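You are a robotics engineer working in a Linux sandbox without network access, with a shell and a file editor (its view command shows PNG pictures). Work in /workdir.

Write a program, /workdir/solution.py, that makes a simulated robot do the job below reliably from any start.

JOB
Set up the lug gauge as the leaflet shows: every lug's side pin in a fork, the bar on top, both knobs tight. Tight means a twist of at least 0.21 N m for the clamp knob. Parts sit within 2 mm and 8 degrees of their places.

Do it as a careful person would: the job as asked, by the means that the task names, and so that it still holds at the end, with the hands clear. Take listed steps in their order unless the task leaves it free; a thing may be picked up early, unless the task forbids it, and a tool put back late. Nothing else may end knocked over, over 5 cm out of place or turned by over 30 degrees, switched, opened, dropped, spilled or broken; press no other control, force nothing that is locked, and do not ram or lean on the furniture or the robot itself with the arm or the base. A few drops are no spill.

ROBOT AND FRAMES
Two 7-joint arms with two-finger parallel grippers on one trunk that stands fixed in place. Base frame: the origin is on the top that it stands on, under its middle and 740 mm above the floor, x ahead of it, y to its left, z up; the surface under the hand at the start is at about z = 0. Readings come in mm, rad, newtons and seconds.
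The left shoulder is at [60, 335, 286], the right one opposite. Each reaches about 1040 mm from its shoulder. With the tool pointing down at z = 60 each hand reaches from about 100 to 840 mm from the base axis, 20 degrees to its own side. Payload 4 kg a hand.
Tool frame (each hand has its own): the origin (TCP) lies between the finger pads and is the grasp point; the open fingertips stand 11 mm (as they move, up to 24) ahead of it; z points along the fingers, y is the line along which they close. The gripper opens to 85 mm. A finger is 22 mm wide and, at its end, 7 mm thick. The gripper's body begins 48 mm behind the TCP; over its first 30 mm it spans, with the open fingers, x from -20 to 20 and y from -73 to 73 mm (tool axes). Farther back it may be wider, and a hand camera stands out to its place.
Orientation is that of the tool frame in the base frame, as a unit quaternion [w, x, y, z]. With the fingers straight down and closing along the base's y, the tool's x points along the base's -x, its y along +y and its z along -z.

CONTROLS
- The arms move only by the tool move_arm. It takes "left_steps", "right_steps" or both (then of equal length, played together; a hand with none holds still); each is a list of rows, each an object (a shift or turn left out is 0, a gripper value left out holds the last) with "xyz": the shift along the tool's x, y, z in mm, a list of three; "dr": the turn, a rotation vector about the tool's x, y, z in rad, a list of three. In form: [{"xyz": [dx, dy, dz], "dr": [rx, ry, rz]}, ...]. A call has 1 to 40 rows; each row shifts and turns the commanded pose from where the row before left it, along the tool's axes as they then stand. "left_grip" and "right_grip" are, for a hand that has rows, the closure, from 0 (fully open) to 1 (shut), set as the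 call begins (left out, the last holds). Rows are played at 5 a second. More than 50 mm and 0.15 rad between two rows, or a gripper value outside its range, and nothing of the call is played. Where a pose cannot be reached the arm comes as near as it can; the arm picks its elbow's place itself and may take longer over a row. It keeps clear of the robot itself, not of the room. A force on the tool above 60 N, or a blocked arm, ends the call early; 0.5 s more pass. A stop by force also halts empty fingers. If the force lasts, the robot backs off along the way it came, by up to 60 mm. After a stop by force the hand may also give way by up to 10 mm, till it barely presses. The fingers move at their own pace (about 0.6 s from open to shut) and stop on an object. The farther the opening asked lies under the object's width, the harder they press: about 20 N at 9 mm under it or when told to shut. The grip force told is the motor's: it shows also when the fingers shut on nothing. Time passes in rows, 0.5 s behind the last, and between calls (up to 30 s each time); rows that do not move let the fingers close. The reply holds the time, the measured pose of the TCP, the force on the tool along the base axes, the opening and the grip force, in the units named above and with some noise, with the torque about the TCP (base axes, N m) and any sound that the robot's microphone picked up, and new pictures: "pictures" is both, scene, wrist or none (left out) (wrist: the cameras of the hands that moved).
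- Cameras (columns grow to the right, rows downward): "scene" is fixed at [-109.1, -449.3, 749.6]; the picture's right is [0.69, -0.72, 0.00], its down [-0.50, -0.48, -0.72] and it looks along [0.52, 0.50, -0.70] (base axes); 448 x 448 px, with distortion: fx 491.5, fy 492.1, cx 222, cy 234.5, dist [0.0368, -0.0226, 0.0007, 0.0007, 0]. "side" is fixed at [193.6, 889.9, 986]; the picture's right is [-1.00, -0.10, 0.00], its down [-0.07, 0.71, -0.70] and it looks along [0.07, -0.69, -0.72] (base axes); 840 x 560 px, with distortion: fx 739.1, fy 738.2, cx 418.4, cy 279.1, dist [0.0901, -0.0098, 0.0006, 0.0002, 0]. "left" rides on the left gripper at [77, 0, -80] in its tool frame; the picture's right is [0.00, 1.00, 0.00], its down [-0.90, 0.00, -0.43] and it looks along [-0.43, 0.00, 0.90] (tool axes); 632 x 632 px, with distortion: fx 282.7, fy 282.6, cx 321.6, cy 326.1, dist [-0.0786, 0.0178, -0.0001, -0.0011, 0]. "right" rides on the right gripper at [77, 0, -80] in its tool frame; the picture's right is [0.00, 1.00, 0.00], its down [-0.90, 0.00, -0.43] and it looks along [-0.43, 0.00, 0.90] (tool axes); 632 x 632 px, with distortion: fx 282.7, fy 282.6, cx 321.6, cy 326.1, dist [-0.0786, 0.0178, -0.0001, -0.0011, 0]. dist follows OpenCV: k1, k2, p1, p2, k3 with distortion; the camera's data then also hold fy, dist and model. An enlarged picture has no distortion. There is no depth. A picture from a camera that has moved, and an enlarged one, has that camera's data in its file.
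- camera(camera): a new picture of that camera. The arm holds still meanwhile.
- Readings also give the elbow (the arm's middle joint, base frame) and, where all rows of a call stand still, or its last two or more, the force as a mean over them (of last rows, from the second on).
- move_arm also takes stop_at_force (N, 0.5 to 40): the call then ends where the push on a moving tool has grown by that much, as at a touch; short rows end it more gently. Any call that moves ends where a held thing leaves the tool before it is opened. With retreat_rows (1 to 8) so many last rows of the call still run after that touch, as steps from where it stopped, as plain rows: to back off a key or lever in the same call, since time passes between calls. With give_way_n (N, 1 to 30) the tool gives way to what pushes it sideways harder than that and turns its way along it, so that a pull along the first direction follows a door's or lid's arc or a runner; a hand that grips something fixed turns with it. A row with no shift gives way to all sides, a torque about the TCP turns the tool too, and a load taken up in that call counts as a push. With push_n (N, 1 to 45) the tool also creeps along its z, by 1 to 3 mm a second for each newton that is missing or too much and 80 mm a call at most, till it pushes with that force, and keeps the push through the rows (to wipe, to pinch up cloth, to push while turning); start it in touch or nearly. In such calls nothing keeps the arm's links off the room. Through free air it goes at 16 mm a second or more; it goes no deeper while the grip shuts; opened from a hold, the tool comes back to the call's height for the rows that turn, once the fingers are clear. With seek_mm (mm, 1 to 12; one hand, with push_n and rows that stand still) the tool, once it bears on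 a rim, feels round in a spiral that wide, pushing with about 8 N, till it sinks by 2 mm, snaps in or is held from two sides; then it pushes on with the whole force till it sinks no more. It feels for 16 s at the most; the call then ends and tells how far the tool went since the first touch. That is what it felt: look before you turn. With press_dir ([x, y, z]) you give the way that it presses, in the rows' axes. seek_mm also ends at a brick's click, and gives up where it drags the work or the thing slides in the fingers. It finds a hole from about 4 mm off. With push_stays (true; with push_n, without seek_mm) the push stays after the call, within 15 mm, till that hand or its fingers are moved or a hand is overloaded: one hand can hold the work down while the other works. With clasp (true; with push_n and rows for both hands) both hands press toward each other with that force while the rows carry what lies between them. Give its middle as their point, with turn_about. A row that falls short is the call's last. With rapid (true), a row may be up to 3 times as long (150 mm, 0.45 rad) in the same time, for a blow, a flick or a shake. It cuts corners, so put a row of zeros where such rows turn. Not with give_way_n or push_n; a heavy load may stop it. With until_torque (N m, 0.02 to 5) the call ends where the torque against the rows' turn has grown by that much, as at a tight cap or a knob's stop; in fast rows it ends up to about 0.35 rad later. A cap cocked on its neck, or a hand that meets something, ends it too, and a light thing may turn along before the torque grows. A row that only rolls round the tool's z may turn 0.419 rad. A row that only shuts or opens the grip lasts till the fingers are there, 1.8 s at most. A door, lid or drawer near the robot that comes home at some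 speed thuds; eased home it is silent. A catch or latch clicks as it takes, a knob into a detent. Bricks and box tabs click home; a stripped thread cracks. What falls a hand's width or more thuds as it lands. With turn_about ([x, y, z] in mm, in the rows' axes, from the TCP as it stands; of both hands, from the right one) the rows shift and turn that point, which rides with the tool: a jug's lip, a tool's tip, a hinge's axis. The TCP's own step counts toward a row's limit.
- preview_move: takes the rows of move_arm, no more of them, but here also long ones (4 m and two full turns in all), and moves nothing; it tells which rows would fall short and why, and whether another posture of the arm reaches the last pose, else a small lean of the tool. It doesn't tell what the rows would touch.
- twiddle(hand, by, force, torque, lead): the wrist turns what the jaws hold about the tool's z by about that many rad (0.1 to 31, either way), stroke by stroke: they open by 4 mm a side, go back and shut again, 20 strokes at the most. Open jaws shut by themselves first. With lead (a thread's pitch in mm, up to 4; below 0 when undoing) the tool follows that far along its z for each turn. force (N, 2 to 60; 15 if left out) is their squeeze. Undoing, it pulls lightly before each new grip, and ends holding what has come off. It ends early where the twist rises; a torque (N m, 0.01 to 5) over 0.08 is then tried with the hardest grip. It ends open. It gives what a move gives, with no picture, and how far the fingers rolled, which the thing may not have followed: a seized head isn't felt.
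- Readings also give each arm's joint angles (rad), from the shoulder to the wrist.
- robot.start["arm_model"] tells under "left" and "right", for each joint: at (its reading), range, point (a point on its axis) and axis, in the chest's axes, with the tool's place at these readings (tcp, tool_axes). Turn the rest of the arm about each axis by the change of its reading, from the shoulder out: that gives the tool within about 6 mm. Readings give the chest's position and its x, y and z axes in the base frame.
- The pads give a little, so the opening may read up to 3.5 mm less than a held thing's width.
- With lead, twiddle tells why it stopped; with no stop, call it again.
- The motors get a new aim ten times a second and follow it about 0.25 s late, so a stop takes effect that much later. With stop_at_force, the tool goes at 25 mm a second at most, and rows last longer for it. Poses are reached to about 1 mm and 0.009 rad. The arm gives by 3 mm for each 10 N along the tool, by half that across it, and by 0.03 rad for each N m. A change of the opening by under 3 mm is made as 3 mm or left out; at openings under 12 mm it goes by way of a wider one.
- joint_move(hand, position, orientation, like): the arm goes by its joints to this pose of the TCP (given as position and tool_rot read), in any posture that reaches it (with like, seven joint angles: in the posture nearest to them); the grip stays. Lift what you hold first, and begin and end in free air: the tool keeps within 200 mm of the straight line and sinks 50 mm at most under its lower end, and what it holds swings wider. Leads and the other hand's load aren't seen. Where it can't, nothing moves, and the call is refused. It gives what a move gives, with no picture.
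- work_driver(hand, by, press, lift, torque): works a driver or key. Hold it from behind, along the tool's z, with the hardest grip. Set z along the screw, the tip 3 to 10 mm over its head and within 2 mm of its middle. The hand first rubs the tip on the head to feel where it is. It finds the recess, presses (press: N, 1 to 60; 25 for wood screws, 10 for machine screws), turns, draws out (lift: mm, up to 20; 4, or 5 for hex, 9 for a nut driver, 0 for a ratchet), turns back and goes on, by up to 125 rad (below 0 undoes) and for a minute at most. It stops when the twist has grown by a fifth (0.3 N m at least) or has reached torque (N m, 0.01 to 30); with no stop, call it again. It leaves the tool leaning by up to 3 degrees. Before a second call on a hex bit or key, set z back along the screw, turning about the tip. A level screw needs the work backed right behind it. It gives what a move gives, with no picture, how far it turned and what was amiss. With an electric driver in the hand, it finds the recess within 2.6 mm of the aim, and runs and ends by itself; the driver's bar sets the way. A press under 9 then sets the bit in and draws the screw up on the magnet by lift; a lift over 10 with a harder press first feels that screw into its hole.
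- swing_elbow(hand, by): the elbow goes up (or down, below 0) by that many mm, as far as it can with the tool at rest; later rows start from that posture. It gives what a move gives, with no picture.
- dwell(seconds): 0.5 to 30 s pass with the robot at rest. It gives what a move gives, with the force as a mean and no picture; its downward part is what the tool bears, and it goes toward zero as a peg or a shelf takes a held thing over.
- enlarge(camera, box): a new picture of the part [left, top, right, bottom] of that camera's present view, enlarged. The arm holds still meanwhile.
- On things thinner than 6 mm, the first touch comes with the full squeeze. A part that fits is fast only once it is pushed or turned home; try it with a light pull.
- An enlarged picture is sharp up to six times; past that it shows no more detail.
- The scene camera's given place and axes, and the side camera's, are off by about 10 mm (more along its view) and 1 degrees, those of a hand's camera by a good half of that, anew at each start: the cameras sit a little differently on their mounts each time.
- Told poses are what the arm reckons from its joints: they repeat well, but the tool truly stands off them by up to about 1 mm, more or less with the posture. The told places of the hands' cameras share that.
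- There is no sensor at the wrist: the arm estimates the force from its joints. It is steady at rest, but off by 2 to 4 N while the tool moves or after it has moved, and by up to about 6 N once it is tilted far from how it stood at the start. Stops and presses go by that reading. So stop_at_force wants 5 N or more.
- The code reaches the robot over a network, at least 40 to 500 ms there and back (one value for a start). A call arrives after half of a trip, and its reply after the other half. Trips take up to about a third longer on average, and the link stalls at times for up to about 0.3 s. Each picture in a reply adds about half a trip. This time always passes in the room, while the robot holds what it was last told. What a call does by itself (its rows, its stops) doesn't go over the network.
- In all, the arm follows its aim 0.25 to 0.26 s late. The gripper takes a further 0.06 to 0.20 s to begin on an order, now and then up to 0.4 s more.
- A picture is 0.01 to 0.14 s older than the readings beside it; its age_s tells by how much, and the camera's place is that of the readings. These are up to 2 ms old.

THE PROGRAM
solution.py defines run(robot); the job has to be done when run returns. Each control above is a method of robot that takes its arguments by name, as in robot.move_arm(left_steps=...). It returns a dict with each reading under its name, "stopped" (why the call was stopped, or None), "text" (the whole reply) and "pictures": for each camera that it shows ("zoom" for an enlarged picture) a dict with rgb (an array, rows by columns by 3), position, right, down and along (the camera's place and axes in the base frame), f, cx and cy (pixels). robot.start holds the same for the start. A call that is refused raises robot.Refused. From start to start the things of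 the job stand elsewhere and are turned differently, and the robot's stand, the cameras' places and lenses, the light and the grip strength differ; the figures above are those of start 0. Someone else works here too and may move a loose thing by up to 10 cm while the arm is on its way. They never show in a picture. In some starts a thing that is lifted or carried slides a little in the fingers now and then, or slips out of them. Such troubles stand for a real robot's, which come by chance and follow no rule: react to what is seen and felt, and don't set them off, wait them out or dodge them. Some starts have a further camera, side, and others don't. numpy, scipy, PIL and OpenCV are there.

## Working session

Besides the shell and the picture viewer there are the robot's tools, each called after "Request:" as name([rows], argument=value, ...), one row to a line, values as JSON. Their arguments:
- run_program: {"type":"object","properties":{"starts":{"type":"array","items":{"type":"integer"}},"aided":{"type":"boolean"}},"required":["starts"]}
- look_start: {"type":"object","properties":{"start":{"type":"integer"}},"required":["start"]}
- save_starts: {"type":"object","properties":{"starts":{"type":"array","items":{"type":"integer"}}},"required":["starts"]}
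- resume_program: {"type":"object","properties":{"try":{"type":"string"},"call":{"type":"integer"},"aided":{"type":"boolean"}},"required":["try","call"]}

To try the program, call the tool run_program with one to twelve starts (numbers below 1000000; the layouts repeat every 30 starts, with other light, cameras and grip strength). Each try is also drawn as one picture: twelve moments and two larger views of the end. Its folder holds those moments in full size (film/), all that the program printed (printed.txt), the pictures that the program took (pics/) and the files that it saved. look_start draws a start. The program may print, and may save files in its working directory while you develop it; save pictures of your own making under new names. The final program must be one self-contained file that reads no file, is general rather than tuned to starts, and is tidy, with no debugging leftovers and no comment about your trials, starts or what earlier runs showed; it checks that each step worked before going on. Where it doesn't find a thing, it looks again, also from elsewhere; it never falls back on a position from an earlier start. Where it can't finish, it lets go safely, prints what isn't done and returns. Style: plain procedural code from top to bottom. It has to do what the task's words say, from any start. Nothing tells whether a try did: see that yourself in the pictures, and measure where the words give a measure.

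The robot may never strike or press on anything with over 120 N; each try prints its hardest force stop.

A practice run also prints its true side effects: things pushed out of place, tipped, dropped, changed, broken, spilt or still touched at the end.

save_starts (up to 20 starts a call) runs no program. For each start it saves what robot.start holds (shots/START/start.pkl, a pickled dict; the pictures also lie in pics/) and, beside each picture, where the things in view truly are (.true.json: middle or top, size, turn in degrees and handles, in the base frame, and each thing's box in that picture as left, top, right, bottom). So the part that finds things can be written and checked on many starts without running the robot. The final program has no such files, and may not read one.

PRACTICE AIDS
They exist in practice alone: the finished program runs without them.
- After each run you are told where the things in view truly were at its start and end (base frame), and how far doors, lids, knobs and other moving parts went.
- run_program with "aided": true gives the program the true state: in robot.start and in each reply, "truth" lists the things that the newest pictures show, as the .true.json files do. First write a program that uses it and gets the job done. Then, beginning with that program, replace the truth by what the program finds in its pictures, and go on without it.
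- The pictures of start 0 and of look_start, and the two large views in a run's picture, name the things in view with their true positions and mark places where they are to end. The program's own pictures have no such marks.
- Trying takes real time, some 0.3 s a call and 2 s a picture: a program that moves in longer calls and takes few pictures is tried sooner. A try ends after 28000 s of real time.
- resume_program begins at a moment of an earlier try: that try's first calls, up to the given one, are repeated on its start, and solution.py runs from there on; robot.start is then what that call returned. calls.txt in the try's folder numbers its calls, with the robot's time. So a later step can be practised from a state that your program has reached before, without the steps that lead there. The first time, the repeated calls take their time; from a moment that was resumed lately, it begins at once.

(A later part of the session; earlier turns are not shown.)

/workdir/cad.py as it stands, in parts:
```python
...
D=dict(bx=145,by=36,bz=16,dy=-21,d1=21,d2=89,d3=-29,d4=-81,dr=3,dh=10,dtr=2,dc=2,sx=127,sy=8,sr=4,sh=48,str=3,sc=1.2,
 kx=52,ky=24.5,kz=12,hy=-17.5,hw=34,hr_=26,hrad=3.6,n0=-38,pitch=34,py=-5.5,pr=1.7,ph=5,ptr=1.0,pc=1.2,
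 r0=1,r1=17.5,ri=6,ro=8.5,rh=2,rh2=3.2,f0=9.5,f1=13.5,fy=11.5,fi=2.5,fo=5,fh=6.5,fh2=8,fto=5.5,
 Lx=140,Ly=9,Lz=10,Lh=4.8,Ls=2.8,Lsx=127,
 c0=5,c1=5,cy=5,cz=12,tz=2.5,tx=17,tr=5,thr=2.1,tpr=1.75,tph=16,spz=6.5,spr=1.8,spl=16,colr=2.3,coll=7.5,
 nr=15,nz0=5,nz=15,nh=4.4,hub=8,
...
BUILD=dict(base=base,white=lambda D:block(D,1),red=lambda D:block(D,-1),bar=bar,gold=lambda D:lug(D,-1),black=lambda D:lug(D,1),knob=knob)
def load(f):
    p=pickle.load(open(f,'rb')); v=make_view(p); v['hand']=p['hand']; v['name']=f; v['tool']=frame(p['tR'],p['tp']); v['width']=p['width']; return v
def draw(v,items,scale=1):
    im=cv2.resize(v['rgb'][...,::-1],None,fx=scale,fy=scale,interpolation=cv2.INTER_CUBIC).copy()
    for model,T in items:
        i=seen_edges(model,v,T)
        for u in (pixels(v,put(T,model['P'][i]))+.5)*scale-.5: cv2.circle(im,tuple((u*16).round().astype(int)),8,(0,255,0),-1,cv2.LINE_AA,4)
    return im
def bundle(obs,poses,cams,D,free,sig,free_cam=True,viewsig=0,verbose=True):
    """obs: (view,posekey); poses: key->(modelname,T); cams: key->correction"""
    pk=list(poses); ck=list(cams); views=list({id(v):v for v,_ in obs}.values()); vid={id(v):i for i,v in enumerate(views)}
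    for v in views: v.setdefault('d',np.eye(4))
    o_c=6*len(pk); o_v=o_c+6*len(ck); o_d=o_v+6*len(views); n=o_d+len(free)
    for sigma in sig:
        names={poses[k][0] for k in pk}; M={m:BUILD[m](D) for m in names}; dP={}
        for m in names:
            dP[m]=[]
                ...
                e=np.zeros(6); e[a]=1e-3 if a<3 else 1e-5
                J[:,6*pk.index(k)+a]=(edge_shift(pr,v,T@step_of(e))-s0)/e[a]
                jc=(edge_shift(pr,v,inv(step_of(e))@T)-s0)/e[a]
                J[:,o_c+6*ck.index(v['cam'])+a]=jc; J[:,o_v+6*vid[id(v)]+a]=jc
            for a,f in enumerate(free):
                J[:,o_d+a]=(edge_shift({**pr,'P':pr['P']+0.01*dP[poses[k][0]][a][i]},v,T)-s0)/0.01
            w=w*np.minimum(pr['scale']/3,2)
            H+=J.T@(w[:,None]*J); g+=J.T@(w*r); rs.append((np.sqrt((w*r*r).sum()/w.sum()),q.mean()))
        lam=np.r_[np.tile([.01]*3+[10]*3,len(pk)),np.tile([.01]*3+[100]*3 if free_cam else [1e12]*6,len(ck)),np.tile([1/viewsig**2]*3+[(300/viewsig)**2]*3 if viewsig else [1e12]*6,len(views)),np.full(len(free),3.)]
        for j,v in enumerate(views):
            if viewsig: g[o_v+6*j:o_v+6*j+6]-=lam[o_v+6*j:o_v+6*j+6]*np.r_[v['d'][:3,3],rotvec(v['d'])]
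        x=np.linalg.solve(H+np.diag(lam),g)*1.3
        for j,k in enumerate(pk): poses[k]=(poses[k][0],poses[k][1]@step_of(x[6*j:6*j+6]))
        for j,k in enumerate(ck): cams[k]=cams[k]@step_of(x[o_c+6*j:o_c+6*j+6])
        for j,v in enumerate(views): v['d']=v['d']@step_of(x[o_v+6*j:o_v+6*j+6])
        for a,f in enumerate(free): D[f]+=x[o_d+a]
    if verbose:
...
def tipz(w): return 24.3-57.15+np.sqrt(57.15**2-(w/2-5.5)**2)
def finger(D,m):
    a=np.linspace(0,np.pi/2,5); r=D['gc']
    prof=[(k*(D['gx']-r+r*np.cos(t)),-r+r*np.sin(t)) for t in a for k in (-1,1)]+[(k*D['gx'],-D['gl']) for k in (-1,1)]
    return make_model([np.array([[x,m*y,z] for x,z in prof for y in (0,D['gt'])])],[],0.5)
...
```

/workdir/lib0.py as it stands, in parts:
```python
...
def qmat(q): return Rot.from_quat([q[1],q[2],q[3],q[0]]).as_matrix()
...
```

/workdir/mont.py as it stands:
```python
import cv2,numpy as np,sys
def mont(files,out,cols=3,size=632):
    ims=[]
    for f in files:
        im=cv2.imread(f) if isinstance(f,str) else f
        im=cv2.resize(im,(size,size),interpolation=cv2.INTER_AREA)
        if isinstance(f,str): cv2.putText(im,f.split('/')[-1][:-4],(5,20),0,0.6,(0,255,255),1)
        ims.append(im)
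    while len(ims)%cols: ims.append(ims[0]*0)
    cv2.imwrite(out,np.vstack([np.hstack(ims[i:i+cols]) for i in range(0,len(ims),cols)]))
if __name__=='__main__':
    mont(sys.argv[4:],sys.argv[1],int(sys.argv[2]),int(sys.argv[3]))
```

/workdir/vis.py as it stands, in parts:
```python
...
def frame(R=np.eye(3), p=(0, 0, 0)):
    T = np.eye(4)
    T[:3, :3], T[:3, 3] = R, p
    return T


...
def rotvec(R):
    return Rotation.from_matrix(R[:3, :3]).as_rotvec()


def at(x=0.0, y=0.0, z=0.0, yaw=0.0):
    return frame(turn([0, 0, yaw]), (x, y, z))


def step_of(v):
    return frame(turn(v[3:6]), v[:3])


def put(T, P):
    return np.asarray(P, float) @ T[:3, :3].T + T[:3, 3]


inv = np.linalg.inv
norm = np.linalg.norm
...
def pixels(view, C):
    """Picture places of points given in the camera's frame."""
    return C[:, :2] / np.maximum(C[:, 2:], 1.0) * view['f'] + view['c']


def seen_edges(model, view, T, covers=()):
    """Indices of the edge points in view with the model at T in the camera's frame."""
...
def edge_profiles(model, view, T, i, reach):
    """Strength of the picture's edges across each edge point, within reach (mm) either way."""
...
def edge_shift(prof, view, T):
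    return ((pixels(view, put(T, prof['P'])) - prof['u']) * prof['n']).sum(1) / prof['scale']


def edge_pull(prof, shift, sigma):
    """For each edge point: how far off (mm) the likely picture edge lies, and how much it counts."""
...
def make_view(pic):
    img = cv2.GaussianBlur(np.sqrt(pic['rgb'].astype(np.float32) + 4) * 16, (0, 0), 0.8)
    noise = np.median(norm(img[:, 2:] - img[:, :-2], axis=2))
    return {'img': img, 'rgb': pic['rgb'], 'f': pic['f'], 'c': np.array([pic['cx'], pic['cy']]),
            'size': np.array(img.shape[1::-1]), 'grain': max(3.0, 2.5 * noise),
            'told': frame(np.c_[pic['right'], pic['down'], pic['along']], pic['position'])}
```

View /workdir/pics/a.png

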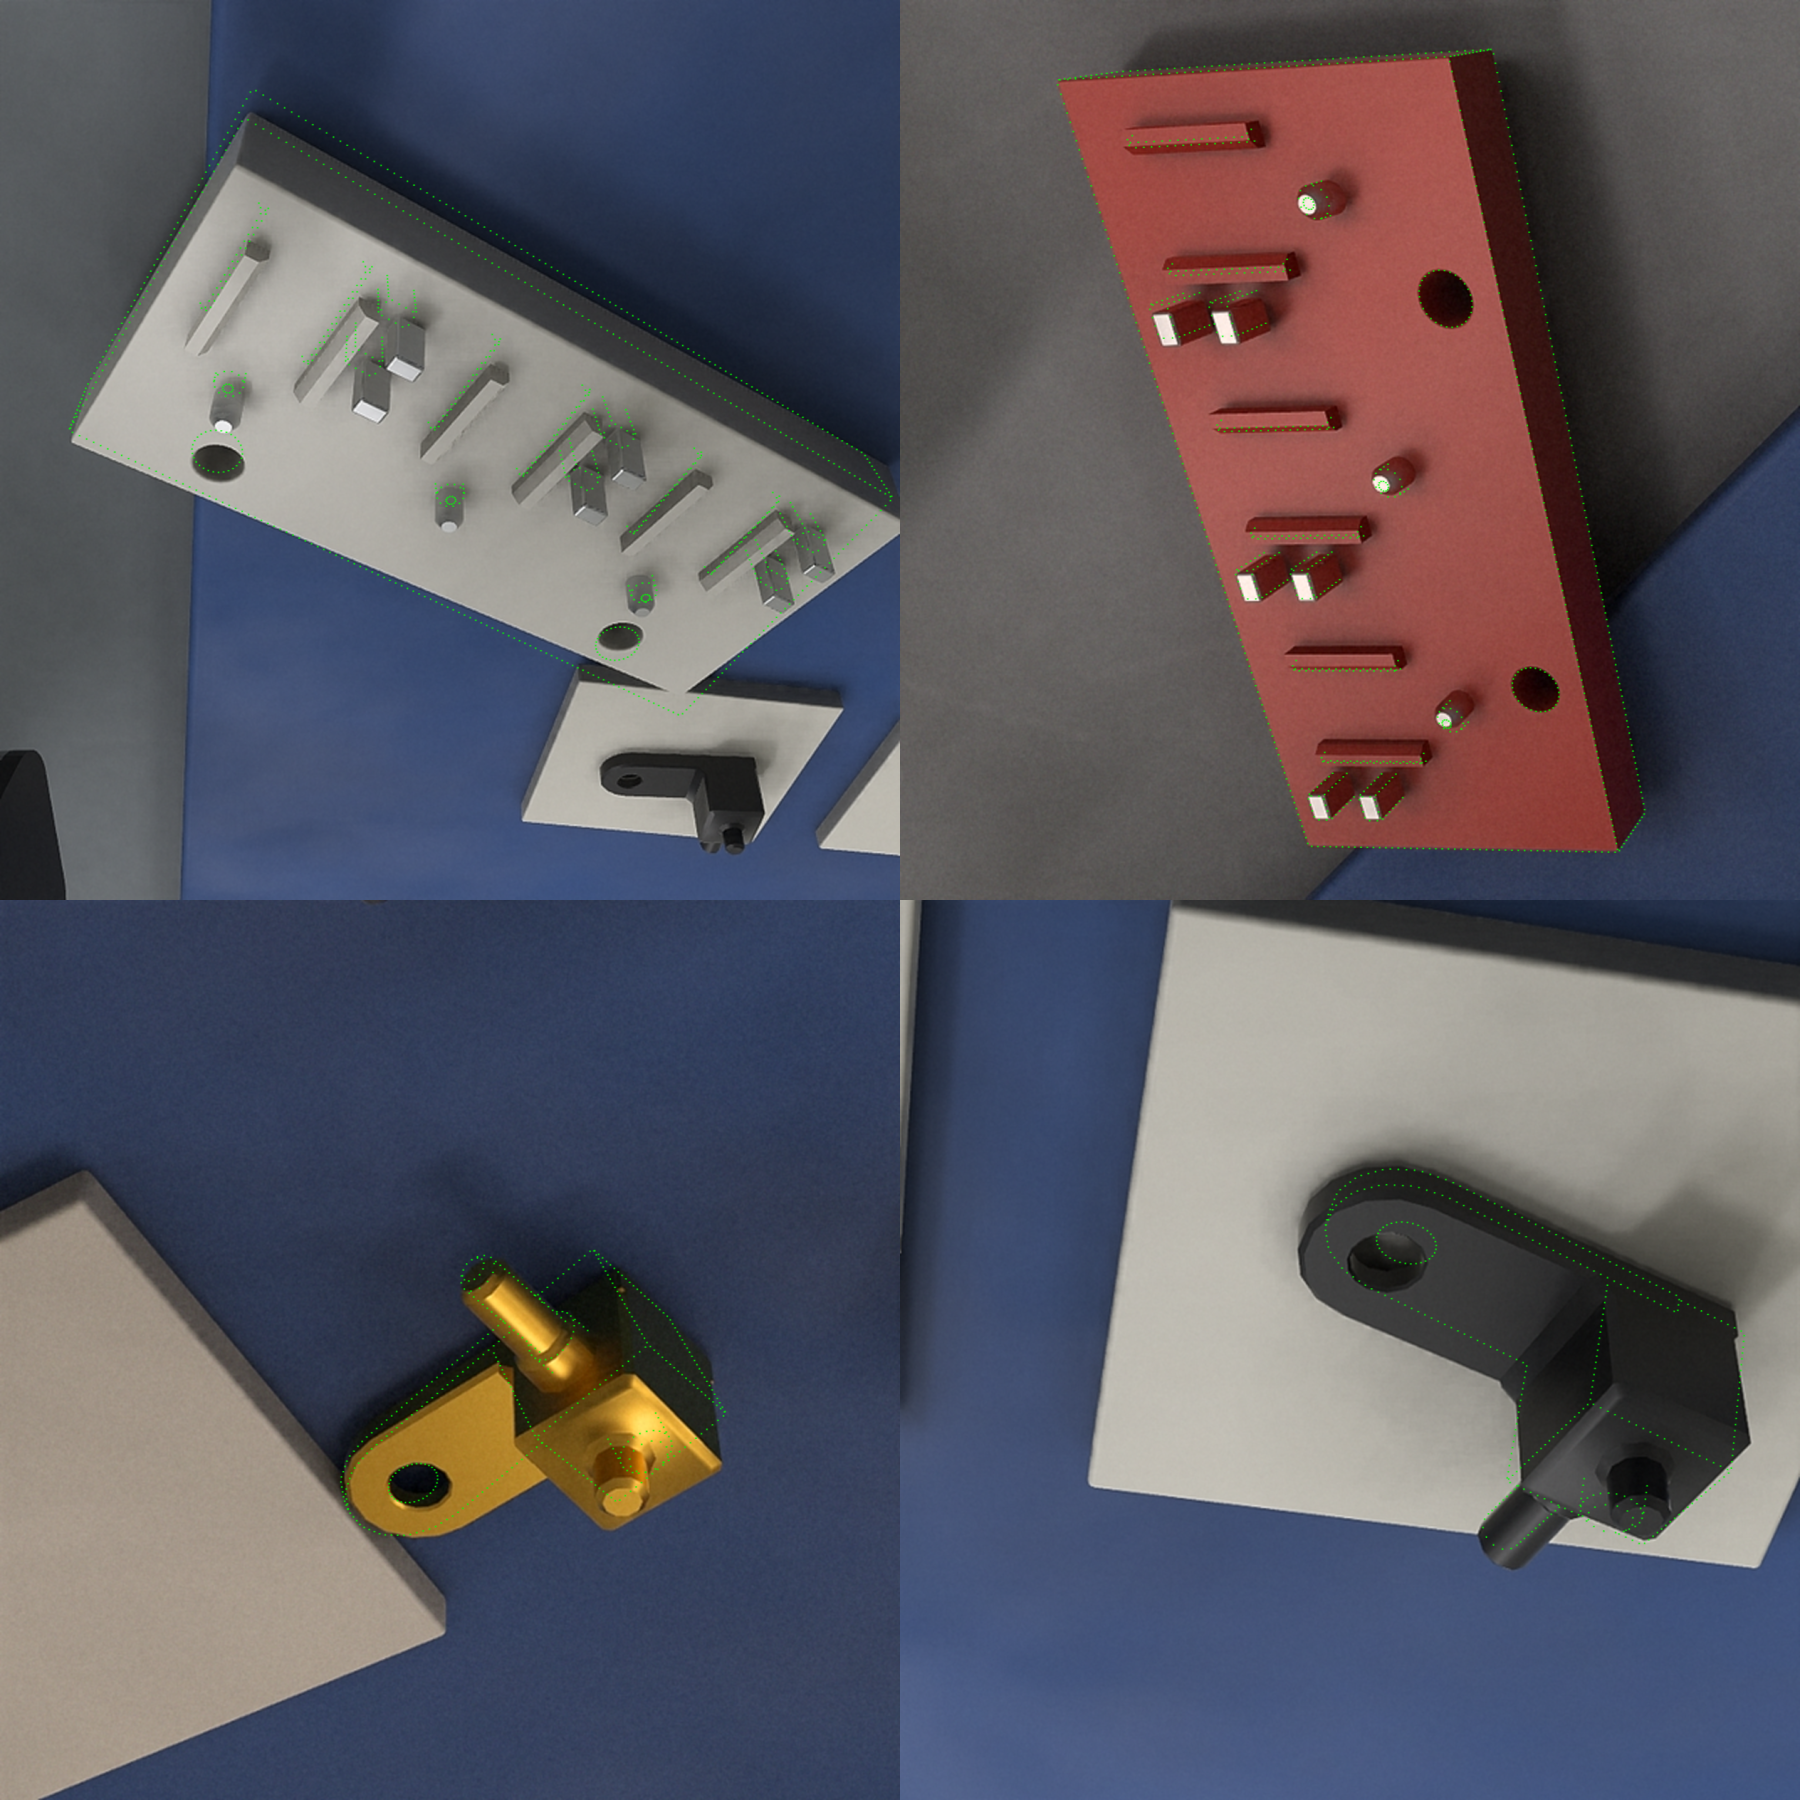

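```bash
cd /workdir; export OMP_NUM_THREADS=1 OPENBLAS_NUM_THREADS=1
python3 - <<'EOF'
s=open('cad.py').read()
s=s.replace("def bundle(obs,poses,cams,D,free,sig,free_cam=True,viewsig=0,verbose=True):","def bundle(obs,poses,cams,D,free,sig,free_cam=True,viewsig=0,verbose=True,flat=()):")
s=s.replace("lam=np.r_[np.tile([.01]*3+[10]*3,len(pk)),","lam=np.r_[np.concatenate([[.01]*3+([1e12,1e12,10] if k in flat else [10]*3) for k in pk]),")
open('cad.py','w').write(s)
EOF
cat > f4.py <<'EOF'
from cad import *
from mont import mont
D.update(bz=15,sh=49,sx=128,sy=9,dy=-20,dh=10,dtr=1.6,hrad=3.3,sc=1.5,pr=1.6,ph=5,ptr=1,pc=1.2,ri=5.6,ro=8,rh=1.6,rh2=3,r0=1,r1=17,f0=10,f1=14,fi=2.6,fo=5,fh=7.3,fh2=8,fto=5.1)
V=[load(f) for f in sorted(glob.glob('runs/005_start0/*.pkl')) if 'knob' not in f and 'stud5' not in f]
def lugpose(c,yaw,m): return at(c[0],c[1],c[2]-8,np.radians(yaw))@at(-8.5,-m*5.5,0)
D3,c3,p3=pickle.load(open('f3.pkl','rb'))
poses={'white':('white',at(213,-143,10,np.radians(-23))),'black':('black',lugpose((322,-225,22),160,1)),'gold':('gold',lugpose((257,142,18),98,-1)),'stud':('base',at(335,-20,25,-np.pi/2)),
 'red':p3['red']}
obs=[]
for v in V:
    v['cam']=v['hand']; k=v['name'].split('/')[-1][:-5]; obs.append((v,k))
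cams={'left':c3['left'],'right':np.eye(4)}
flat=('white','black','gold','stud')
bundle([o for o in obs if o[1] in ('white','red','stud')],poses,cams,D,[],[3]*6+[2]*4+[1]*4+[.5]*4,flat=flat)
bundle([o for o in obs if o[1] in ('black','gold')],poses,cams,D,[],[1.2]*6+[.7]*6,flat=flat,free_cam=False)
blk=['kz','hw','hr_','hy','hrad','n0','pitch','py','pr','ph','ptr','r0','r1','ri','ro','rh','rh2','f0','f1','fy','fi','fo','fh','fh2','fto']
lg=['c0','cy','cz','tz','tx','tr','thr','tpr','tph','spz','spr','spl','colr','coll']
bundle(obs,poses,cams,D,blk+lg,[.4]*4,viewsig=.1,flat=flat,verbose=False)
TT=bundle(obs,poses,cams,D,blk+lg+['sr','str','sc'],[.25]*4+[.15]*4,viewsig=.1,flat=flat)
M={k:BUILD[k](D) for k in BUILD}
pick=lambda n:[(v,k) for v,k in obs if v['name'].endswith(n+'.pkl')][0]
ims=[draw(v,[(M[poses[k][0]],TT(v,k))],3) for v,k in map(pick,('white5','red3','gold3','black5'))]
mont([ims[0][400:1300,200:1100],ims[1][100:1000,300:1200],ims[2][600:1500,650:1550],ims[3][500:1500,800:1800]],'pics/a.png',2,700)
pickle.dump((D,cams,poses),open('f4.pkl','wb'))
EOF
time python3 f4.py
```

```text
rms,q [0.23 0.55]
white [ 212.72 -143.3     4.14] [ -0.   -0.  -31.2]
black [ 331.87 -222.74   14.  ] [  0.   0. 160.]
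gold [252.74 132.82  10.  ] [ 0.  0. 98.]
stud [335.15 -19.42  25.18] [  0.     0.   -89.63]
red [139.46 101.15   6.61] [ -4.44   4.99 140.63]
left [-3.22 -3.85 -1.75] [ 0.47  0.59 -0.27]
right [-26.99   8.09   3.97] [5.43 6.93 9.24]
rms,q [0.21 0.6 ]
white [ 212.72 -143.3     4.14] [ -0.   -0.  -31.2]
black [ 331.87 -223.46   15.77] [ -0.     0.   156.24]
gold [253.04 133.74  10.09] [-0.   -0.   98.61]
stud [335.15 -19.42  25.18] [  0.     0.   -89.63]
red [139.46 101.15   6.61] [ -4.44   4.99 140.63]
left [-3.22 -3.85 -1.75] [ 0.47  0.59 -0.27]
right [-26.99   8.09   3.97] [5.43 6.93 9.24]
rms,q [0.12 0.39]
white [ 212.7  -143.36    4.12] [ -0.    -0.   -31.45]
black [ 331.96 -223.62   16.01] [ -0.    0.  155.2]
gold [253.06 133.54  10.45] [-0.   -0.   98.74]
stud [334.6  -19.19  25.18] [  0.    0.  -89.9]
red [139.47 101.17   6.77] [ -4.38   5.   140.23]
left [-1.93 -4.29 -1.26] [0.31 0.17 0.  ]
right [-25.86   8.     4.05] [5.49 6.5  9.28]
{'kz': 11.9, 'hw': 34.26, 'hr_': 26.02, 'hy': -17.49, 'hrad': 3.33, 'n0': -38.02, 'pitch': 33.91, 'py': -5.68, 'pr': 1.75, 'ph': 4.97, 'ptr': 1.09, 'r0': 0.59, 'r1': 16.54, 'ri': 5.86, 'ro': 7.84, 'rh': 1.17, 'rh2': 3.12, 'f0': 10.14, 'f1': 13.97, 'fy': 11.54, 'fi': 2.77, 'fo': 4.75, 'fh': 7.46, 'fh2': 7.46, 'fto': 5.05, 'c0': 4.98, 'cy': 5.49, 'cz': 11.19, 'tz': 2.35, 'tx': 17.55, 'tr': 5.49, 'thr': 2.22, 'tpr': 1.8, 'tph': 15.85, 'spz': 6.24, 'spr': 1.8, 'spl': 15.49, 'colr': 2.55, 'coll': 7.32, 'sr': 3.98, 'str': 3.09, 'sc': 2.02}
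real	1m26.157s
user	1m23.188s
sys	0m0.402s
```

View /workdir/pics/a.png

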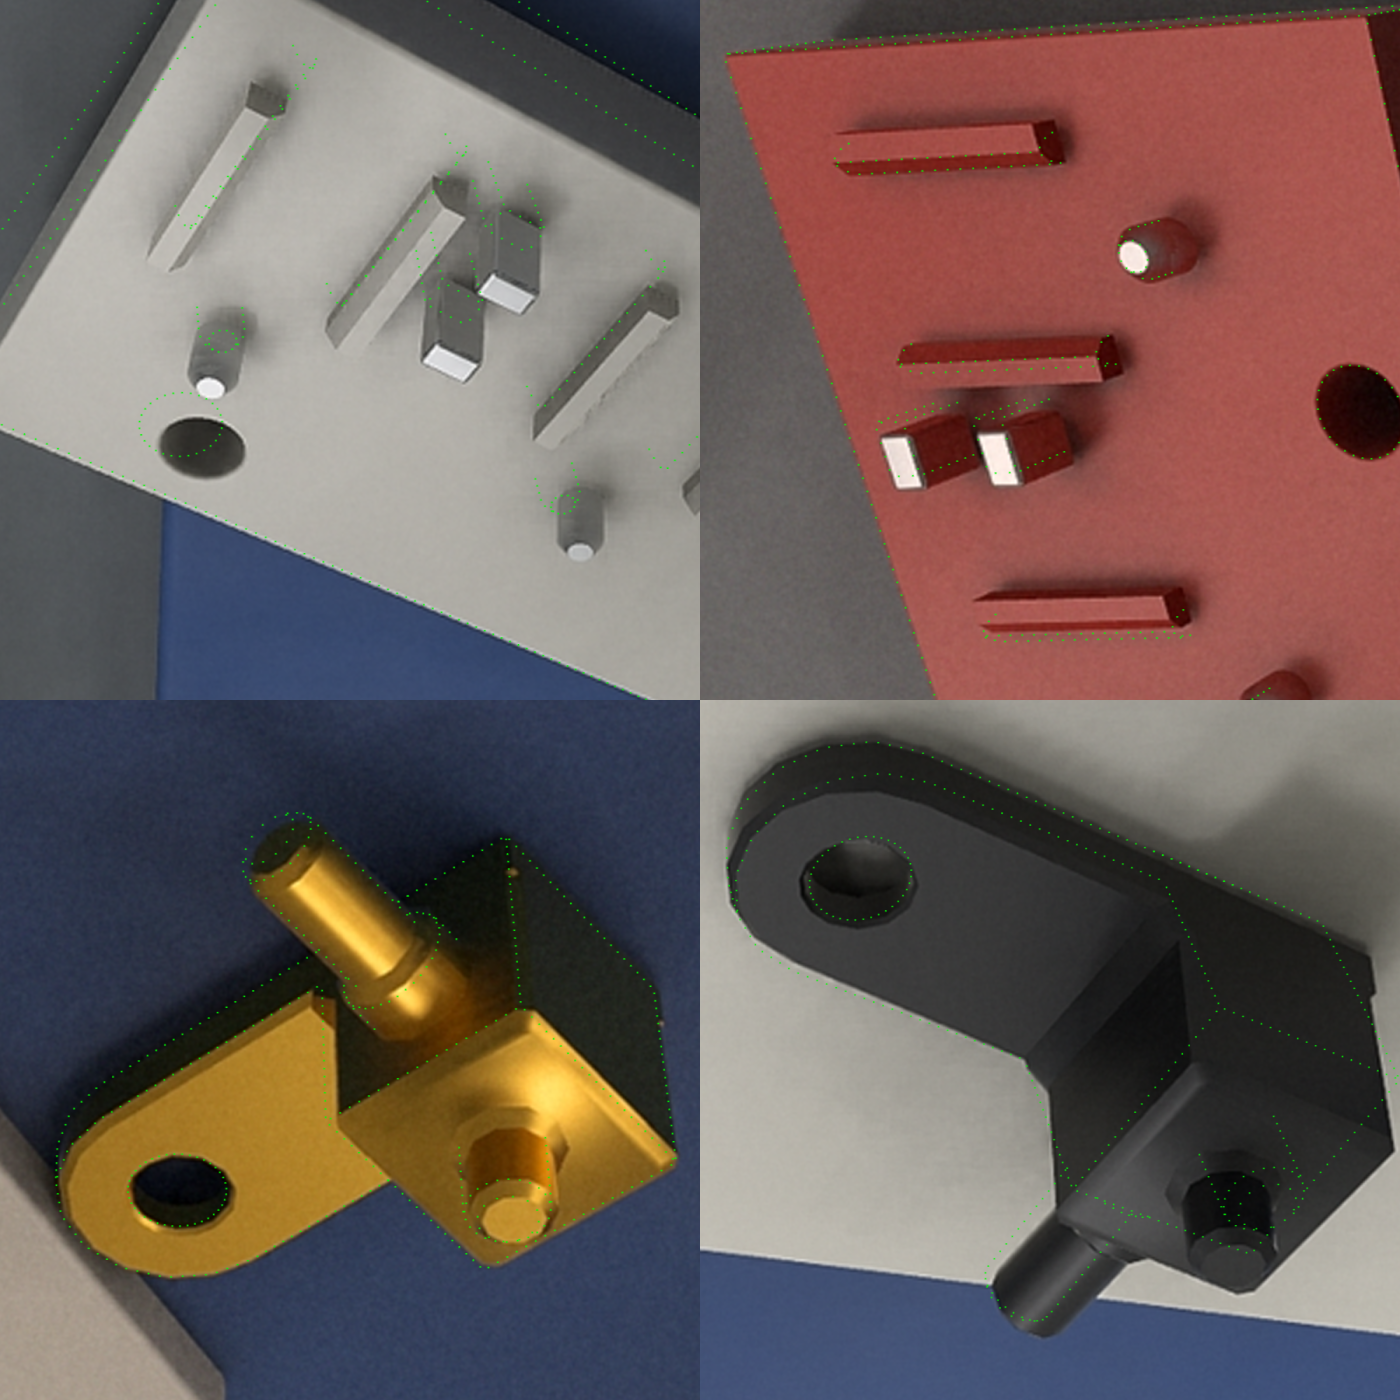

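```bash
cd /workdir; export OMP_NUM_THREADS=1 OPENBLAS_NUM_THREADS=1; cat >> vis.py <<'EOF'


def fit(terms, x, spread, sigmas):
    """Moves the numbers x till the models' edges lie on the pictures' edges.

    A term is (model, view, pose, covers): pose(x) is the model's place in the camera's frame.
    Each number is held near zero with its spread. Returns x and the share of edges found.
    """
    x, hold = np.array(x, float), 1 / np.array(spread, float) ** 2
    nudge = np.minimum(np.array(spread) * 1e-2, 1e-3)
    found = np.zeros(1)
    for sigma in sigmas:
        sets = []
        for model, view, pose, covers in terms:
            T = pose(x)
            i = seen_edges(model, view, T, covers)
            if len(i) > 8:
                prof = edge_profiles(model, view, T, i, 3 * sigma + 0.5)
                J = np.array([edge_shift(prof, view, pose(x + e)) for e in np.diag(nudge)]).T / nudge
                sets.append((prof, J))
        if not sets:
            return x, 0.0
        x0 = x.copy()
        for _ in range(5):
            H, g, found = np.diag(hold), -hold * x, []
            for prof, J in sets:
                off, w, best = edge_pull(prof, J @ (x - x0), sigma)
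                w = w / (8 * np.maximum(sigma, 0.7 / prof['scale']) ** 2)
                H = H + J.T @ (w[:, None] * J)
                g = g + J.T @ (w * off)
                found.append(best)
            x = x + 1.3 * np.linalg.solve(H, g)
    return x, float(np.concatenate(found).mean())


def straighten(pic):
    """The picture without lens distortion."""
    K = np.array([[pic['f'], 0, pic['cx']], [0, pic.get('fy', pic['f']), pic['cy']], [0, 0, 1]])
    flat = np.array([[pic['f'], 0, pic['cx']], [0, pic['f'], pic['cy']], [0, 0, 1]])
    return dict(pic, rgb=cv2.undistort(pic['rgb'], K, np.array(pic['dist']), None, flat))
EOF
cat > f5.py <<'EOF'
from cad import *
from lib0 import qmat
import itertools,time
D0,cams,poses=pickle.load(open('f1.pkl','rb'))
D.update(gc=5.5,gt=6.6)
obs=[];P={};true={}
FV={}
for h in ('left','right'):
    C=[load(f) for f in sorted(glob.glob(f'runs/006_start3/{h}_*.pkl'))]
    Ms=[inv(v['tool'])@v['told'] for v in C]
    mount=frame(Rotation.from_matrix([m[:3,:3] for m in Ms]).mean().as_matrix(),np.mean([m[:3,3] for m in Ms],0))
    FV[h]=(mount,[v for v in C if '_fin' in v['name']])
    for v in FV[h][1][:7]:
        v['told']=mount; v['cam']=h
        for k,s in (('f+',1),('f-',-1)):
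            P[h+k+str(v['width'])]=(k,at(0,s*v['width']/2,tipz(v['width']))); obs.append((v,h+k+str(v['width'])))
bundle(obs,P,cams,D,['gc','gt','gl','gx'],[.4]*3+[.2]*3+[.12]*3,free_cam=False,verbose=False)
print({k:round(D[k],2) for k in ('gc','gt','gl','gx')})
for k,(n,T) in P.items():
    w=float(k.split('f')[-1][1:]); print(k,T[:3,3]-[0,(1 if n=='f+' else -1)*w/2,tipz(w)],np.degrees(rotvec(T)))
F={1:finger(D,1),-1:finger(D,-1)}
def calib(mount,V):
    terms=[(F[s],v,(lambda x,v=v,s=s: inv(mount@step_of(x))@at(0,s*v['width']/2,tipz(v['width']))),()) for v in V for s in (1,-1)]
    sp=[6,6,8,.012,.012,.012]
    res=[fit(terms,[a,b,c,0,0,0],sp,[1.5,1,.5]) for a,b,c in itertools.product((-4,0,4),(-4,0,4),(-7,0,7))]
    x=max(res,key=lambda r:r[1])[0]
    return fit(terms,x,sp,[.3,.2,.12,.12])
for h in FV:
    t=time.time(); x,q=calib(FV[h][0],[FV[h][1][i] for i in (1,4)]); print(h,x[:3],np.degrees(x[3:]),q,'multi',cams[h][:3,3],np.degrees(rotvec(cams[h])),time.time()-t)
out={}
for s in (0,1,3,22):
  d=pickle.load(open(f'shots/{s}/start.pkl','rb'))
  for h in FV:
    v=make_view(straighten(d['pictures'][h])); v['width']=d[h+'_width']
    mount=inv(frame(qmat(d[h+'_tool_rot']),d[h+'_position']))@v['told']
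    x,q=calib(mount,[v]); print(s,h,x[:3],np.degrees(x[3:]),round(q,2)); out[s,h]=step_of(x)
pickle.dump(out,open('f5.pkl','wb'))
EOF
time python3 f5.py
```

```text
{'gc': np.float64(4.87), 'gt': np.float64(6.63), 'gl': np.float64(37.46), 'gx': np.float64(11.04)}
leftf+85.2 [-0.16  0.25  0.17] [0.12 0.12 0.07]
leftf-85.2 [ 0.1  -0.14  0.14] [-0.05  0.27  0.4 ]
leftf+68.4 [-0.13  0.13  0.14] [0.08 0.08 0.03]
leftf-68.4 [-0.09 -0.1   0.28] [-0.1   0.24  0.3 ]
leftf+51.2 [-0.09  0.18  0.02] [0.06 0.1  0.08]
leftf-51.2 [-0.01 -0.15  0.05] [-0.02  0.13  0.28]
leftf+34.4 [-0.05  0.11 -0.03] [0.04 0.17 0.06]
leftf-34.4 [-0.02  0.06  0.02] [-0.04  0.17  0.18]
leftf+25.2 [-0.05  0.2   0.  ] [0.03 0.22 0.1 ]
leftf-25.2 [-0.02 -0.03 -0.  ] [-0.04  0.21  0.15]
leftf+17.2 [ 0.01  0.17 -0.08] [0.02 0.17 0.07]
leftf-17.2 [-0.02  0.    0.  ] [-0.04  0.21  0.15]
leftf+11.2 [-0.    0.18 -0.08] [0.03 0.16 0.05]
leftf-11.2 [-0.02  0.03 -0.05] [-0.03  0.17  0.19]
rightf+85.2 [-0.06  0.15  0.77] [ 0.11 -0.02 -0.3 ]
rightf-85.2 [-0.35 -0.11  0.79] [-0.07 -0.    0.1 ]
rightf+68.0 [-0.25  0.3   0.82] [ 0.13  0.08 -0.17]
rightf-68.0 [-0.4  -0.28  0.83] [-0.04  0.2  -0.04]
rightf+51.2 [-0.26  0.14  0.8 ] [ 0.09  0.03 -0.16]
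rightf-51.2 [-0.08 -0.03  0.66] [-0.1   0.33  0.03]
rightf+34.0 [-0.16  0.22  0.57] [ 0.07  0.04 -0.2 ]
rightf-34.0 [-0.09 -0.08  0.49] [-0.    0.2  -0.09]
rightf+25.2 [-0.2   0.1   0.63] [ 0.1   0.07 -0.17]
rightf-25.2 [-0.15  0.03  0.53] [ 0.    0.13 -0.1 ]
rightf+17.2 [-0.19  0.05  0.61] [ 0.1   0.08 -0.19]
rightf-17.2 [-0.21  0.01  0.59] [-0.01  0.13 -0.11]
rightf+11.2 [-0.14  0.07  0.46] [ 0.07 -0.03 -0.21]
rightf-11.2 [-0.16  0.05  0.52] [ 0.01  0.1  -0.1 ]
left [ 1.14 -0.38  9.44] [-0.56 -0.07 -0.38] 0.583205691398886 multi [ 1.46 -0.36  9.23] [-0.51 -0.17 -0.24] 1.0942564010620117
right [-0.94 -2.39  0.48] [ 0.13 -0.38  0.03] 0.6699405214451145 multi [-0.93 -2.95  0.7 ] [-0.05 -0.39 -0.08] 1.071800947189331
0 left [-2.22 -3.55 -1.57] [0.38 0.25 0.03] 0.63
0 right [-5.05 -0.98  5.42] [ 0.36 -0.5   1.09] 0.34
1 left [ 1.23 -0.15  8.33] [0.32 0.49 0.56] 0.37
1 right [ 0.7   5.55 -7.73] [0.12 0.25 1.66] 0.26
3 left [1.05 0.2  9.49] [-0.3   0.05 -0.33] 0.59
3 right [-0.93 -2.3   0.38] [ 0.01 -0.3   0.08] 0.65
22 left [-2.25  1.09 -8.32] [-0.29 -0.77 -1.29] 0.3
22 right [ 0.42  7.17 -7.94] [-0.08 -0.64  0.1 ] 0.51
real	0m7.341s
user	0m7.104s
sys	0m0.213s
```

```bash
cd /workdir; export OMP_NUM_THREADS=1 OPENBLAS_NUM_THREADS=1; cat >> vis.py <<'EOF'


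def edge_maps(view, spread):
    """For six directions, how near (within spread pixels) each pixel lies to an edge that way."""
    gx, gy = np.gradient(view['img'], axis=(1, 0))
    maps = []
    for a in np.arange(6) * np.pi / 6:
        across = 2 * norm(gx * np.cos(a) + gy * np.sin(a), axis=2)
        along = 2 * norm(gy * np.cos(a) - gx * np.sin(a), axis=2)
        g = np.maximum(across - along, 0).astype(np.float32) ** 2
        g = cv2.dilate(g / (g + 4 * view['grain'] ** 2), np.ones((int(spread) | 1,) * 2))
        maps.append(cv2.GaussianBlur(g, (0, 0), spread / 2))
    return np.pad(np.array(maps)[:, 1:-1, 1:-1], ((0, 0), (1, 1), (1, 1)))


def shift_scores(model, view, maps, T, shifts, covers=(), most=150):
    """How well the model's edges meet the picture's, for each of the shifts in the camera's frame."""
    i = seen_edges(model, view, T, covers)
    if len(i) < 8:
        return np.zeros(len(shifts))
    i = i[np.linspace(0, len(i) - 1, min(most, len(i))).astype(int)]
    C = put(T, model['P'][i])
    t = pixels(view, put(T, model['P'][i] + 0.1 * model['T'][i])) - pixels(view, C)
    way = np.round(np.arctan2(t[:, 0], -t[:, 1]) * 6 / np.pi).astype(int) % 6
    u = pixels(view, (C[None] + shifts[:, None]).reshape(-1, 3)).round().astype(int)
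    u = np.clip(u, 0, view['size'] - 1).reshape(len(shifts), -1, 2)
    return maps[way, u[..., 1], u[..., 0]].mean(1)


def grid(*axes):
    return np.stack(np.meshgrid(*axes, indexing='ij'), -1).reshape(-1, len(axes)).astype(float)


def peaks(points, scores, apart, count):
    """The best points that lie apart from each other."""
    out = []
    scores = scores.copy()
    for _ in range(count):
        k = scores.argmax()
        out.append(points[k])
        scores[norm(points - points[k], axis=1) < apart] = -np.inf
    return out
EOF
cat > f6.py <<'EOF'
from cad import *
from lib0 import qmat
from mont import mont
import itertools,time
D.update(gc=4.9,gt=6.6)
F={1:finger(D,1),-1:finger(D,-1)}
def calib(mount,V):
    place=lambda v,s: at(0,s*v['width']/2,tipz(v['width']))
    terms=[(F[s],v,(lambda x,v=v,s=s: inv(mount@step_of(x))@place(v,s)),()) for v in V for s in (1,-1)]
    sp=[8,8,12,.012,.012,.012]
    G=grid(np.arange(-15,15.1,1),np.arange(-15,15.1,1),np.arange(-24,24.1,2))
    sc=0
    for v in V:
        maps=edge_maps(v,0.012*v['f'])
        sc=sc+sum(shift_scores(F[s],v,maps,inv(mount)@place(v,s),-G,most=100) for s in (1,-1))
    res=[fit(terms,np.r_[g,0,0,0],sp,[.7,.4,.25]) for g in peaks(G,sc,2.5,8)]
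    x=max(res,key=lambda r:r[1])[0]
    return fit(terms,x,sp,[.2,.12,.12])+(np.round([r[1] for r in res],2),)
out={};ims=[]
for s in range(0,30):
  d=pickle.load(open(f'shots/{s}/start.pkl','rb'))
  for h in ('left','right'):
    v=make_view(straighten(d['pictures'][h])); v['width']=d[h+'_width']
    mount=inv(frame(qmat(d[h+'_tool_rot']),d[h+'_position']))@v['told']
    x,q,r=calib(mount,[v]); print(s,h[0],x[:3].round(1),np.degrees(x[3:]).round(1),round(q,2),r.argmax(),end='\n' if h=='right' else ' | '); out[s,h]=step_of(x)
    ims.append((q,draw(v,[(F[k],inv(mount@step_of(x))@at(0,k*v['width']/2,tipz(v['width']))) for k in (1,-1)],2)[600:1264,200:1100]))
pickle.dump(out,open('f5.pkl','wb'))
ims.sort(key=lambda a:a[0]); mont([i for _,i in ims[:4]],'pics/a.png',2,600)
EOF
time python3 f6.py
```

```text
0 l [-2.2 -3.5 -1.6] [0.4 0.2 0. ] 0.64 0 | 0 r [-7.8 -2.   7.5] [ 1.1 -0.2 -0.2] 0.65 0
1 l [ 1.3 -2.6 13.8] [0.5 0.4 0.4] 0.55 0 | 1 r [ -4.8   4.9 -25.3] [ 0.2 -0.  -0.1] 0.56 0
2 l [ 3.1  7.9 -3.7] [ 0.1 -0.1  0.4] 0.61 0 | 2 r [-1.9  2.2 15. ] [-0.6  0.1  0.1] 0.63 0
3 l [1.1 0.3 9.5] [-0.3  0.  -0.3] 0.6 0 | 3 r [-0.9 -2.2  0.4] [ 0.  -0.3  0.1] 0.66 0
4 l [ 3.3  3.3 -4.6] [-0.   0.3 -0.3] 0.59 0 | 4 r [ 0.4 -0.5 -5. ] [-0.2  0.5 -0.1] 0.64 0
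5 l [  1.1   0.7 -10. ] [-0.2 -0.3  0.1] 0.54 0 | 5 r [-4.1 -5.2 -8. ] [0.1 0.6 0.5] 0.63 0
6 l [4.1 1.2 3.3] [ 0.5 -0.4  0.1] 0.58 0 | 6 r [ 1.9 -0.4  5.2] [-0.3  0.  -0.3] 0.64 0
7 l [3.  2.6 4.1] [ 0.1 -0.3 -0.2] 0.66 0 | 7 r [ -1.2   1.9 -10.1] [0.3 0.4 0.2] 0.54 2
8 l [ 3.5 -2.9  9.7] [-0.5 -0.1  0.1] 0.62 0 | 8 r [ 1.5  2.7 -0.5] [0.2 0.3 0.5] 0.64 0
9 l [-0.8  6.3 -7.5] [ 0.1 -0.2 -0.3] 0.59 0 | 9 r [-0.8  1.3 -3.5] [-0.2 -0.1 -0.2] 0.6 0
10 l [-3.8  3.9 -0.8] [ 0.3 -0.1 -0. ] 0.63 0 | 10 r [ 3.1 -2.5  2.1] [ 0.1  0.2 -0.1] 0.68 0
11 l [7.7 2.2 8.7] [-0.1  0.5 -0.2] 0.63 7 | 11 r [-5.4 -2.3  7.3] [0.3 0.3 0.5] 0.54 0
12 l [-0.8 -1.5  5.3] [-0.4  0.2 -0.4] 0.58 0 | 12 r [-0.2 -7.3 -2.5] [-0.3  0.2 -0. ] 0.65 0
13 l [-10.6   4.1  -1.9] [-0.4  0.6  0.2] 0.61 0 | 13 r [ 2.5  1.6 17.7] [-0.3 -0.8  0.6] 0.66 0
14 l [  1.   -3.3 -12.3] [0.1 0.6 0.1] 0.59 0 | 14 r [-4.4  2.   4.7] [ 0.1  0.3 -0.3] 0.62 0
15 l [-3.   0.1 -4.5] [ 0.1 -0.1 -0.7] 0.61 0 | 15 r [ 2.6 -1.1  6.6] [-0.2  0.2 -0.1] 0.58 0
16 l [ -1.6   7.2 -14.4] [-0.2 -0.3 -0.2] 0.52 5 | 16 r [-4.9  3.8 -0.9] [0.1 0.3 0. ] 0.59 0
17 l [-6.6 -1.4  4.4] [-0.4  0.3 -0.3] 0.67 0 | 17 r [-3.  -5.5 -3. ] [-0.4  0.1  0.1] 0.67 0
18 l [ 3.5  0.2 -2.9] [0.4 0.2 0. ] 0.64 0 | 18 r [-0.2  1.  -1.2] [ 0.5  0.  -0.2] 0.74 0
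19 l [ 0.9 -2.4 -2.7] [ 0.6  0.6 -0.2] 0.59 0 | 19 r [-1.4  2.6  1. ] [-0.3 -0.6 -0.3] 0.51 0
20 l [ 0.6 -0.5 -3.8] [0.6 0.  0.5] 0.67 0 | 20 r [ -4.4  -8.2 -11.5] [ 0.4  0.5 -0.4] 0.68 0
21 l [-1.3 -4.   4. ] [-0.3 -0.2  0.2] 0.6 0 | 21 r [ 6.2 -0.2  6.8] [-0.   0.5  0.1] 0.62 0
22 l [  2.2   0.2 -24.7] [ 0.6 -0.2 -0. ] 0.6 0 | 22 r [ 0.4  7.3 -8. ] [-0.  -0.6  0.1] 0.52 0
23 l [-7.3  1.2  5.8] [-0.2  0.5 -0.7] 0.58 0 | 23 r [-1.6 -4.9 -7.2] [-0.5  1.1  0.5] 0.58 0
24 l [-3.9 -7.4 -0. ] [ 0.2  0.1 -0.9] 0.53 0 | 24 r [ -7.6  -1.6 -11.3] [-0.4  0.2  0.3] 0.7 0
25 l [0.9 5.3 4.9] [ 0.1 -0.2 -0.2] 0.58 0 | 25 r [ 0.6  0.9 -1.9] [-0.4  0.2 -0.5] 0.63 0
26 l [-0.7 -9.4 -8.6] [0.2 0.2 0.2] 0.57 0 | 26 r [-4.7  1.2 -6.5] [ 0.4  0.3 -0.3] 0.6 0
27 l [ 1.1  7.1 -1.2] [-0.1  0.4  0.2] 0.49 0 | 27 r [-3.8 -5.3 -5.5] [-0.3  0.1 -0.6] 0.57 0
28 l [-2.1  3.4  1.5] [-0.1 -0.5 -0.2] 0.55 0 | 28 r [ 0.8 -1.6 -2.6] [-0.4  0.1 -0.4] 0.64 0
29 l [ 2.   3.2 -7.5] [-0.1 -0.5  0.3] 0.61 0 | 29 r [ 1.  -2.7 -3.3] [ 0.  -0.1  0.1] 0.66 0
real	0m26.488s
user	0m24.100s
sys	0m2.581s
```

View /workdir/pics/a.png

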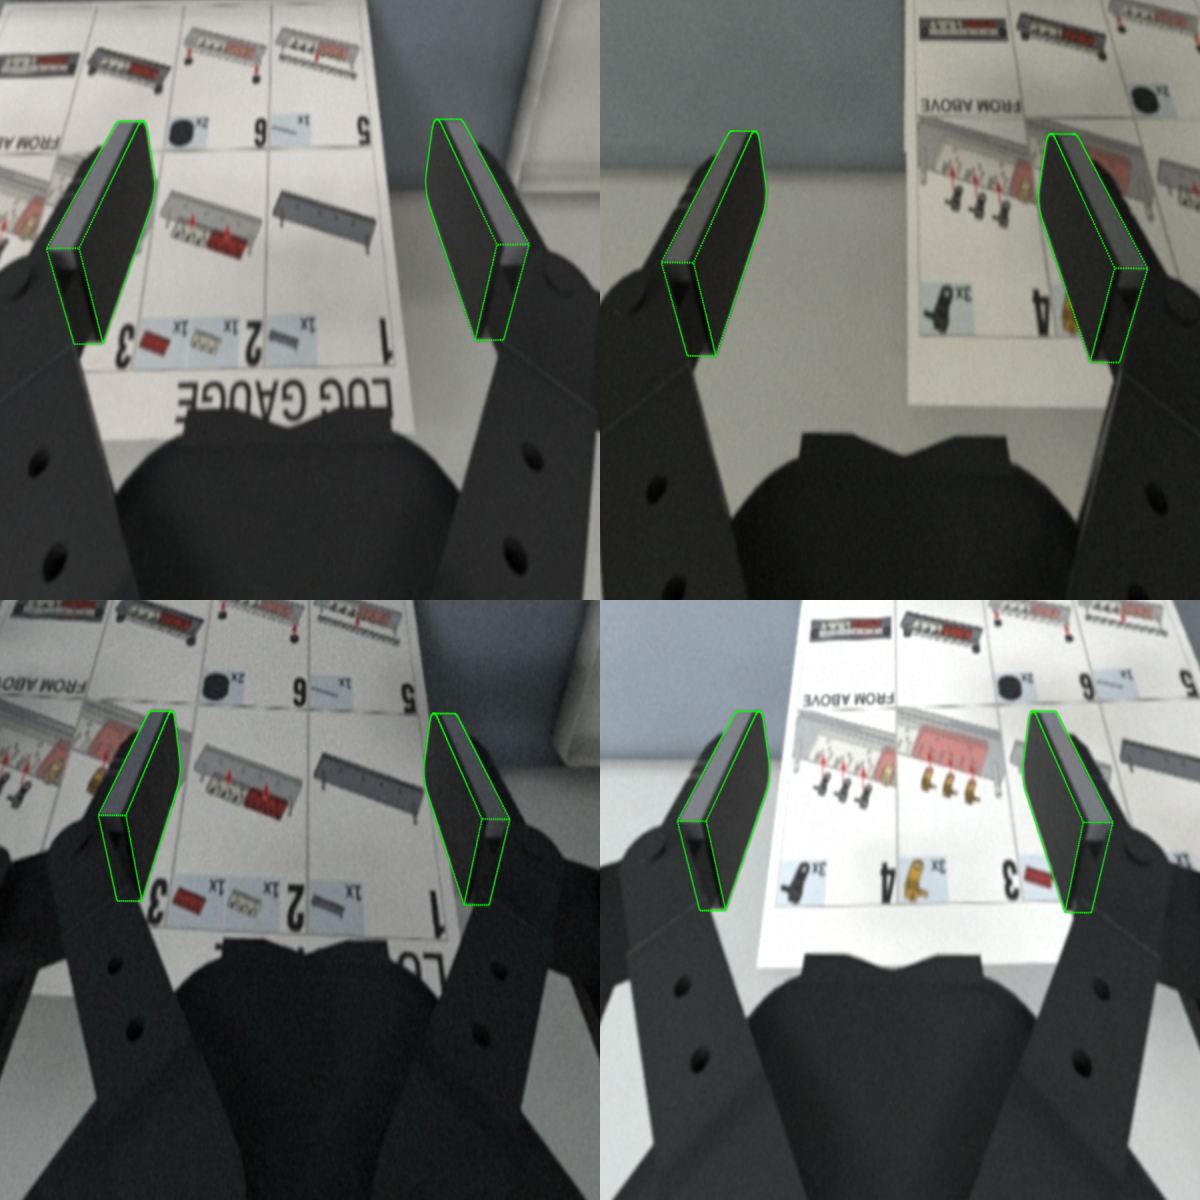

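```bash
cd /workdir; export OMP_NUM_THREADS=1 OPENBLAS_NUM_THREADS=1
python3 - <<'EOF'
s=open('f4.py').read()
s=s.replace("cams={'left':c3['left'],'right':np.eye(4)}","F5=pickle.load(open('f5.pkl','rb')); cams={h:F5[0,h] for h in ('left','right')}")
s=s.replace("[3]*6+[2]*4+[1]*4+[.5]*4,flat=flat)","[1]*4+[.5]*4,flat=flat,free_cam=False)")
s=s.replace("fto=5.1)","fto=5.1,cy=5.5,tr=5.5,tx=17,cz=11.5,spl=15.5,spz=6.3)").replace("-m*5.5,0)","-m*5,0)")
s=s.replace("lg=['c0',","lg=['c0',")
open('f4.py','w').write(s)
EOF
time python3 f4.py | tail -9
```

```text
rms,q [0.09 0.6 ]
white [ 212.65 -143.4     9.45] [ -0.     0.   -23.28]
black [ 331.13 -222.97   13.84] [ -0.    -0.   160.06]
gold [253.06 133.55  10.29] [-0.   -0.   98.82]
stud [334.62 -19.19  25.16] [ -0.     0.   -89.89]
red [139.48 101.16   6.84] [ -4.4    5.   140.25]
left [-1.94 -4.36 -1.24] [ 0.3   0.17 -0.01]
right [-8.16 -2.32  8.02] [ 1.3  -0.08 -0.11]
{'kz': 11.8, 'hw': 34.02, 'hr_': 26.02, 'hy': -17.51, 'hrad': 3.36, 'n0': -37.99, 'pitch': 33.72, 'py': -5.6, 'pr': 1.9, 'ph': 4.47, 'ptr': 1.08, 'r0': 0.64, 'r1': 16.77, 'ri': 5.85, 'ro': 8.0, 'rh': -0.22, 'rh2': 3.38, 'f0': 10.29, 'f1': 14.2, 'fy': 11.56, 'fi': 2.73, 'fo': 5.05, 'fh': 7.53, 'fh2': 7.55, 'fto': 5.08, 'c0': 4.99, 'cy': 5.49, 'cz': 11.25, 'tz': 2.47, 'tx': 17.56, 'tr': 5.49, 'thr': 2.24, 'tpr': 1.79, 'tph': 15.95, 'spz': 6.73, 'spr': 1.95, 'spl': 15.16, 'colr': 2.57, 'coll': 8.03, 'sr': 3.98, 'str': 3.09, 'sc': 2.04}
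real	1m17.247s
user	1m16.908s
sys	0m0.306s
```

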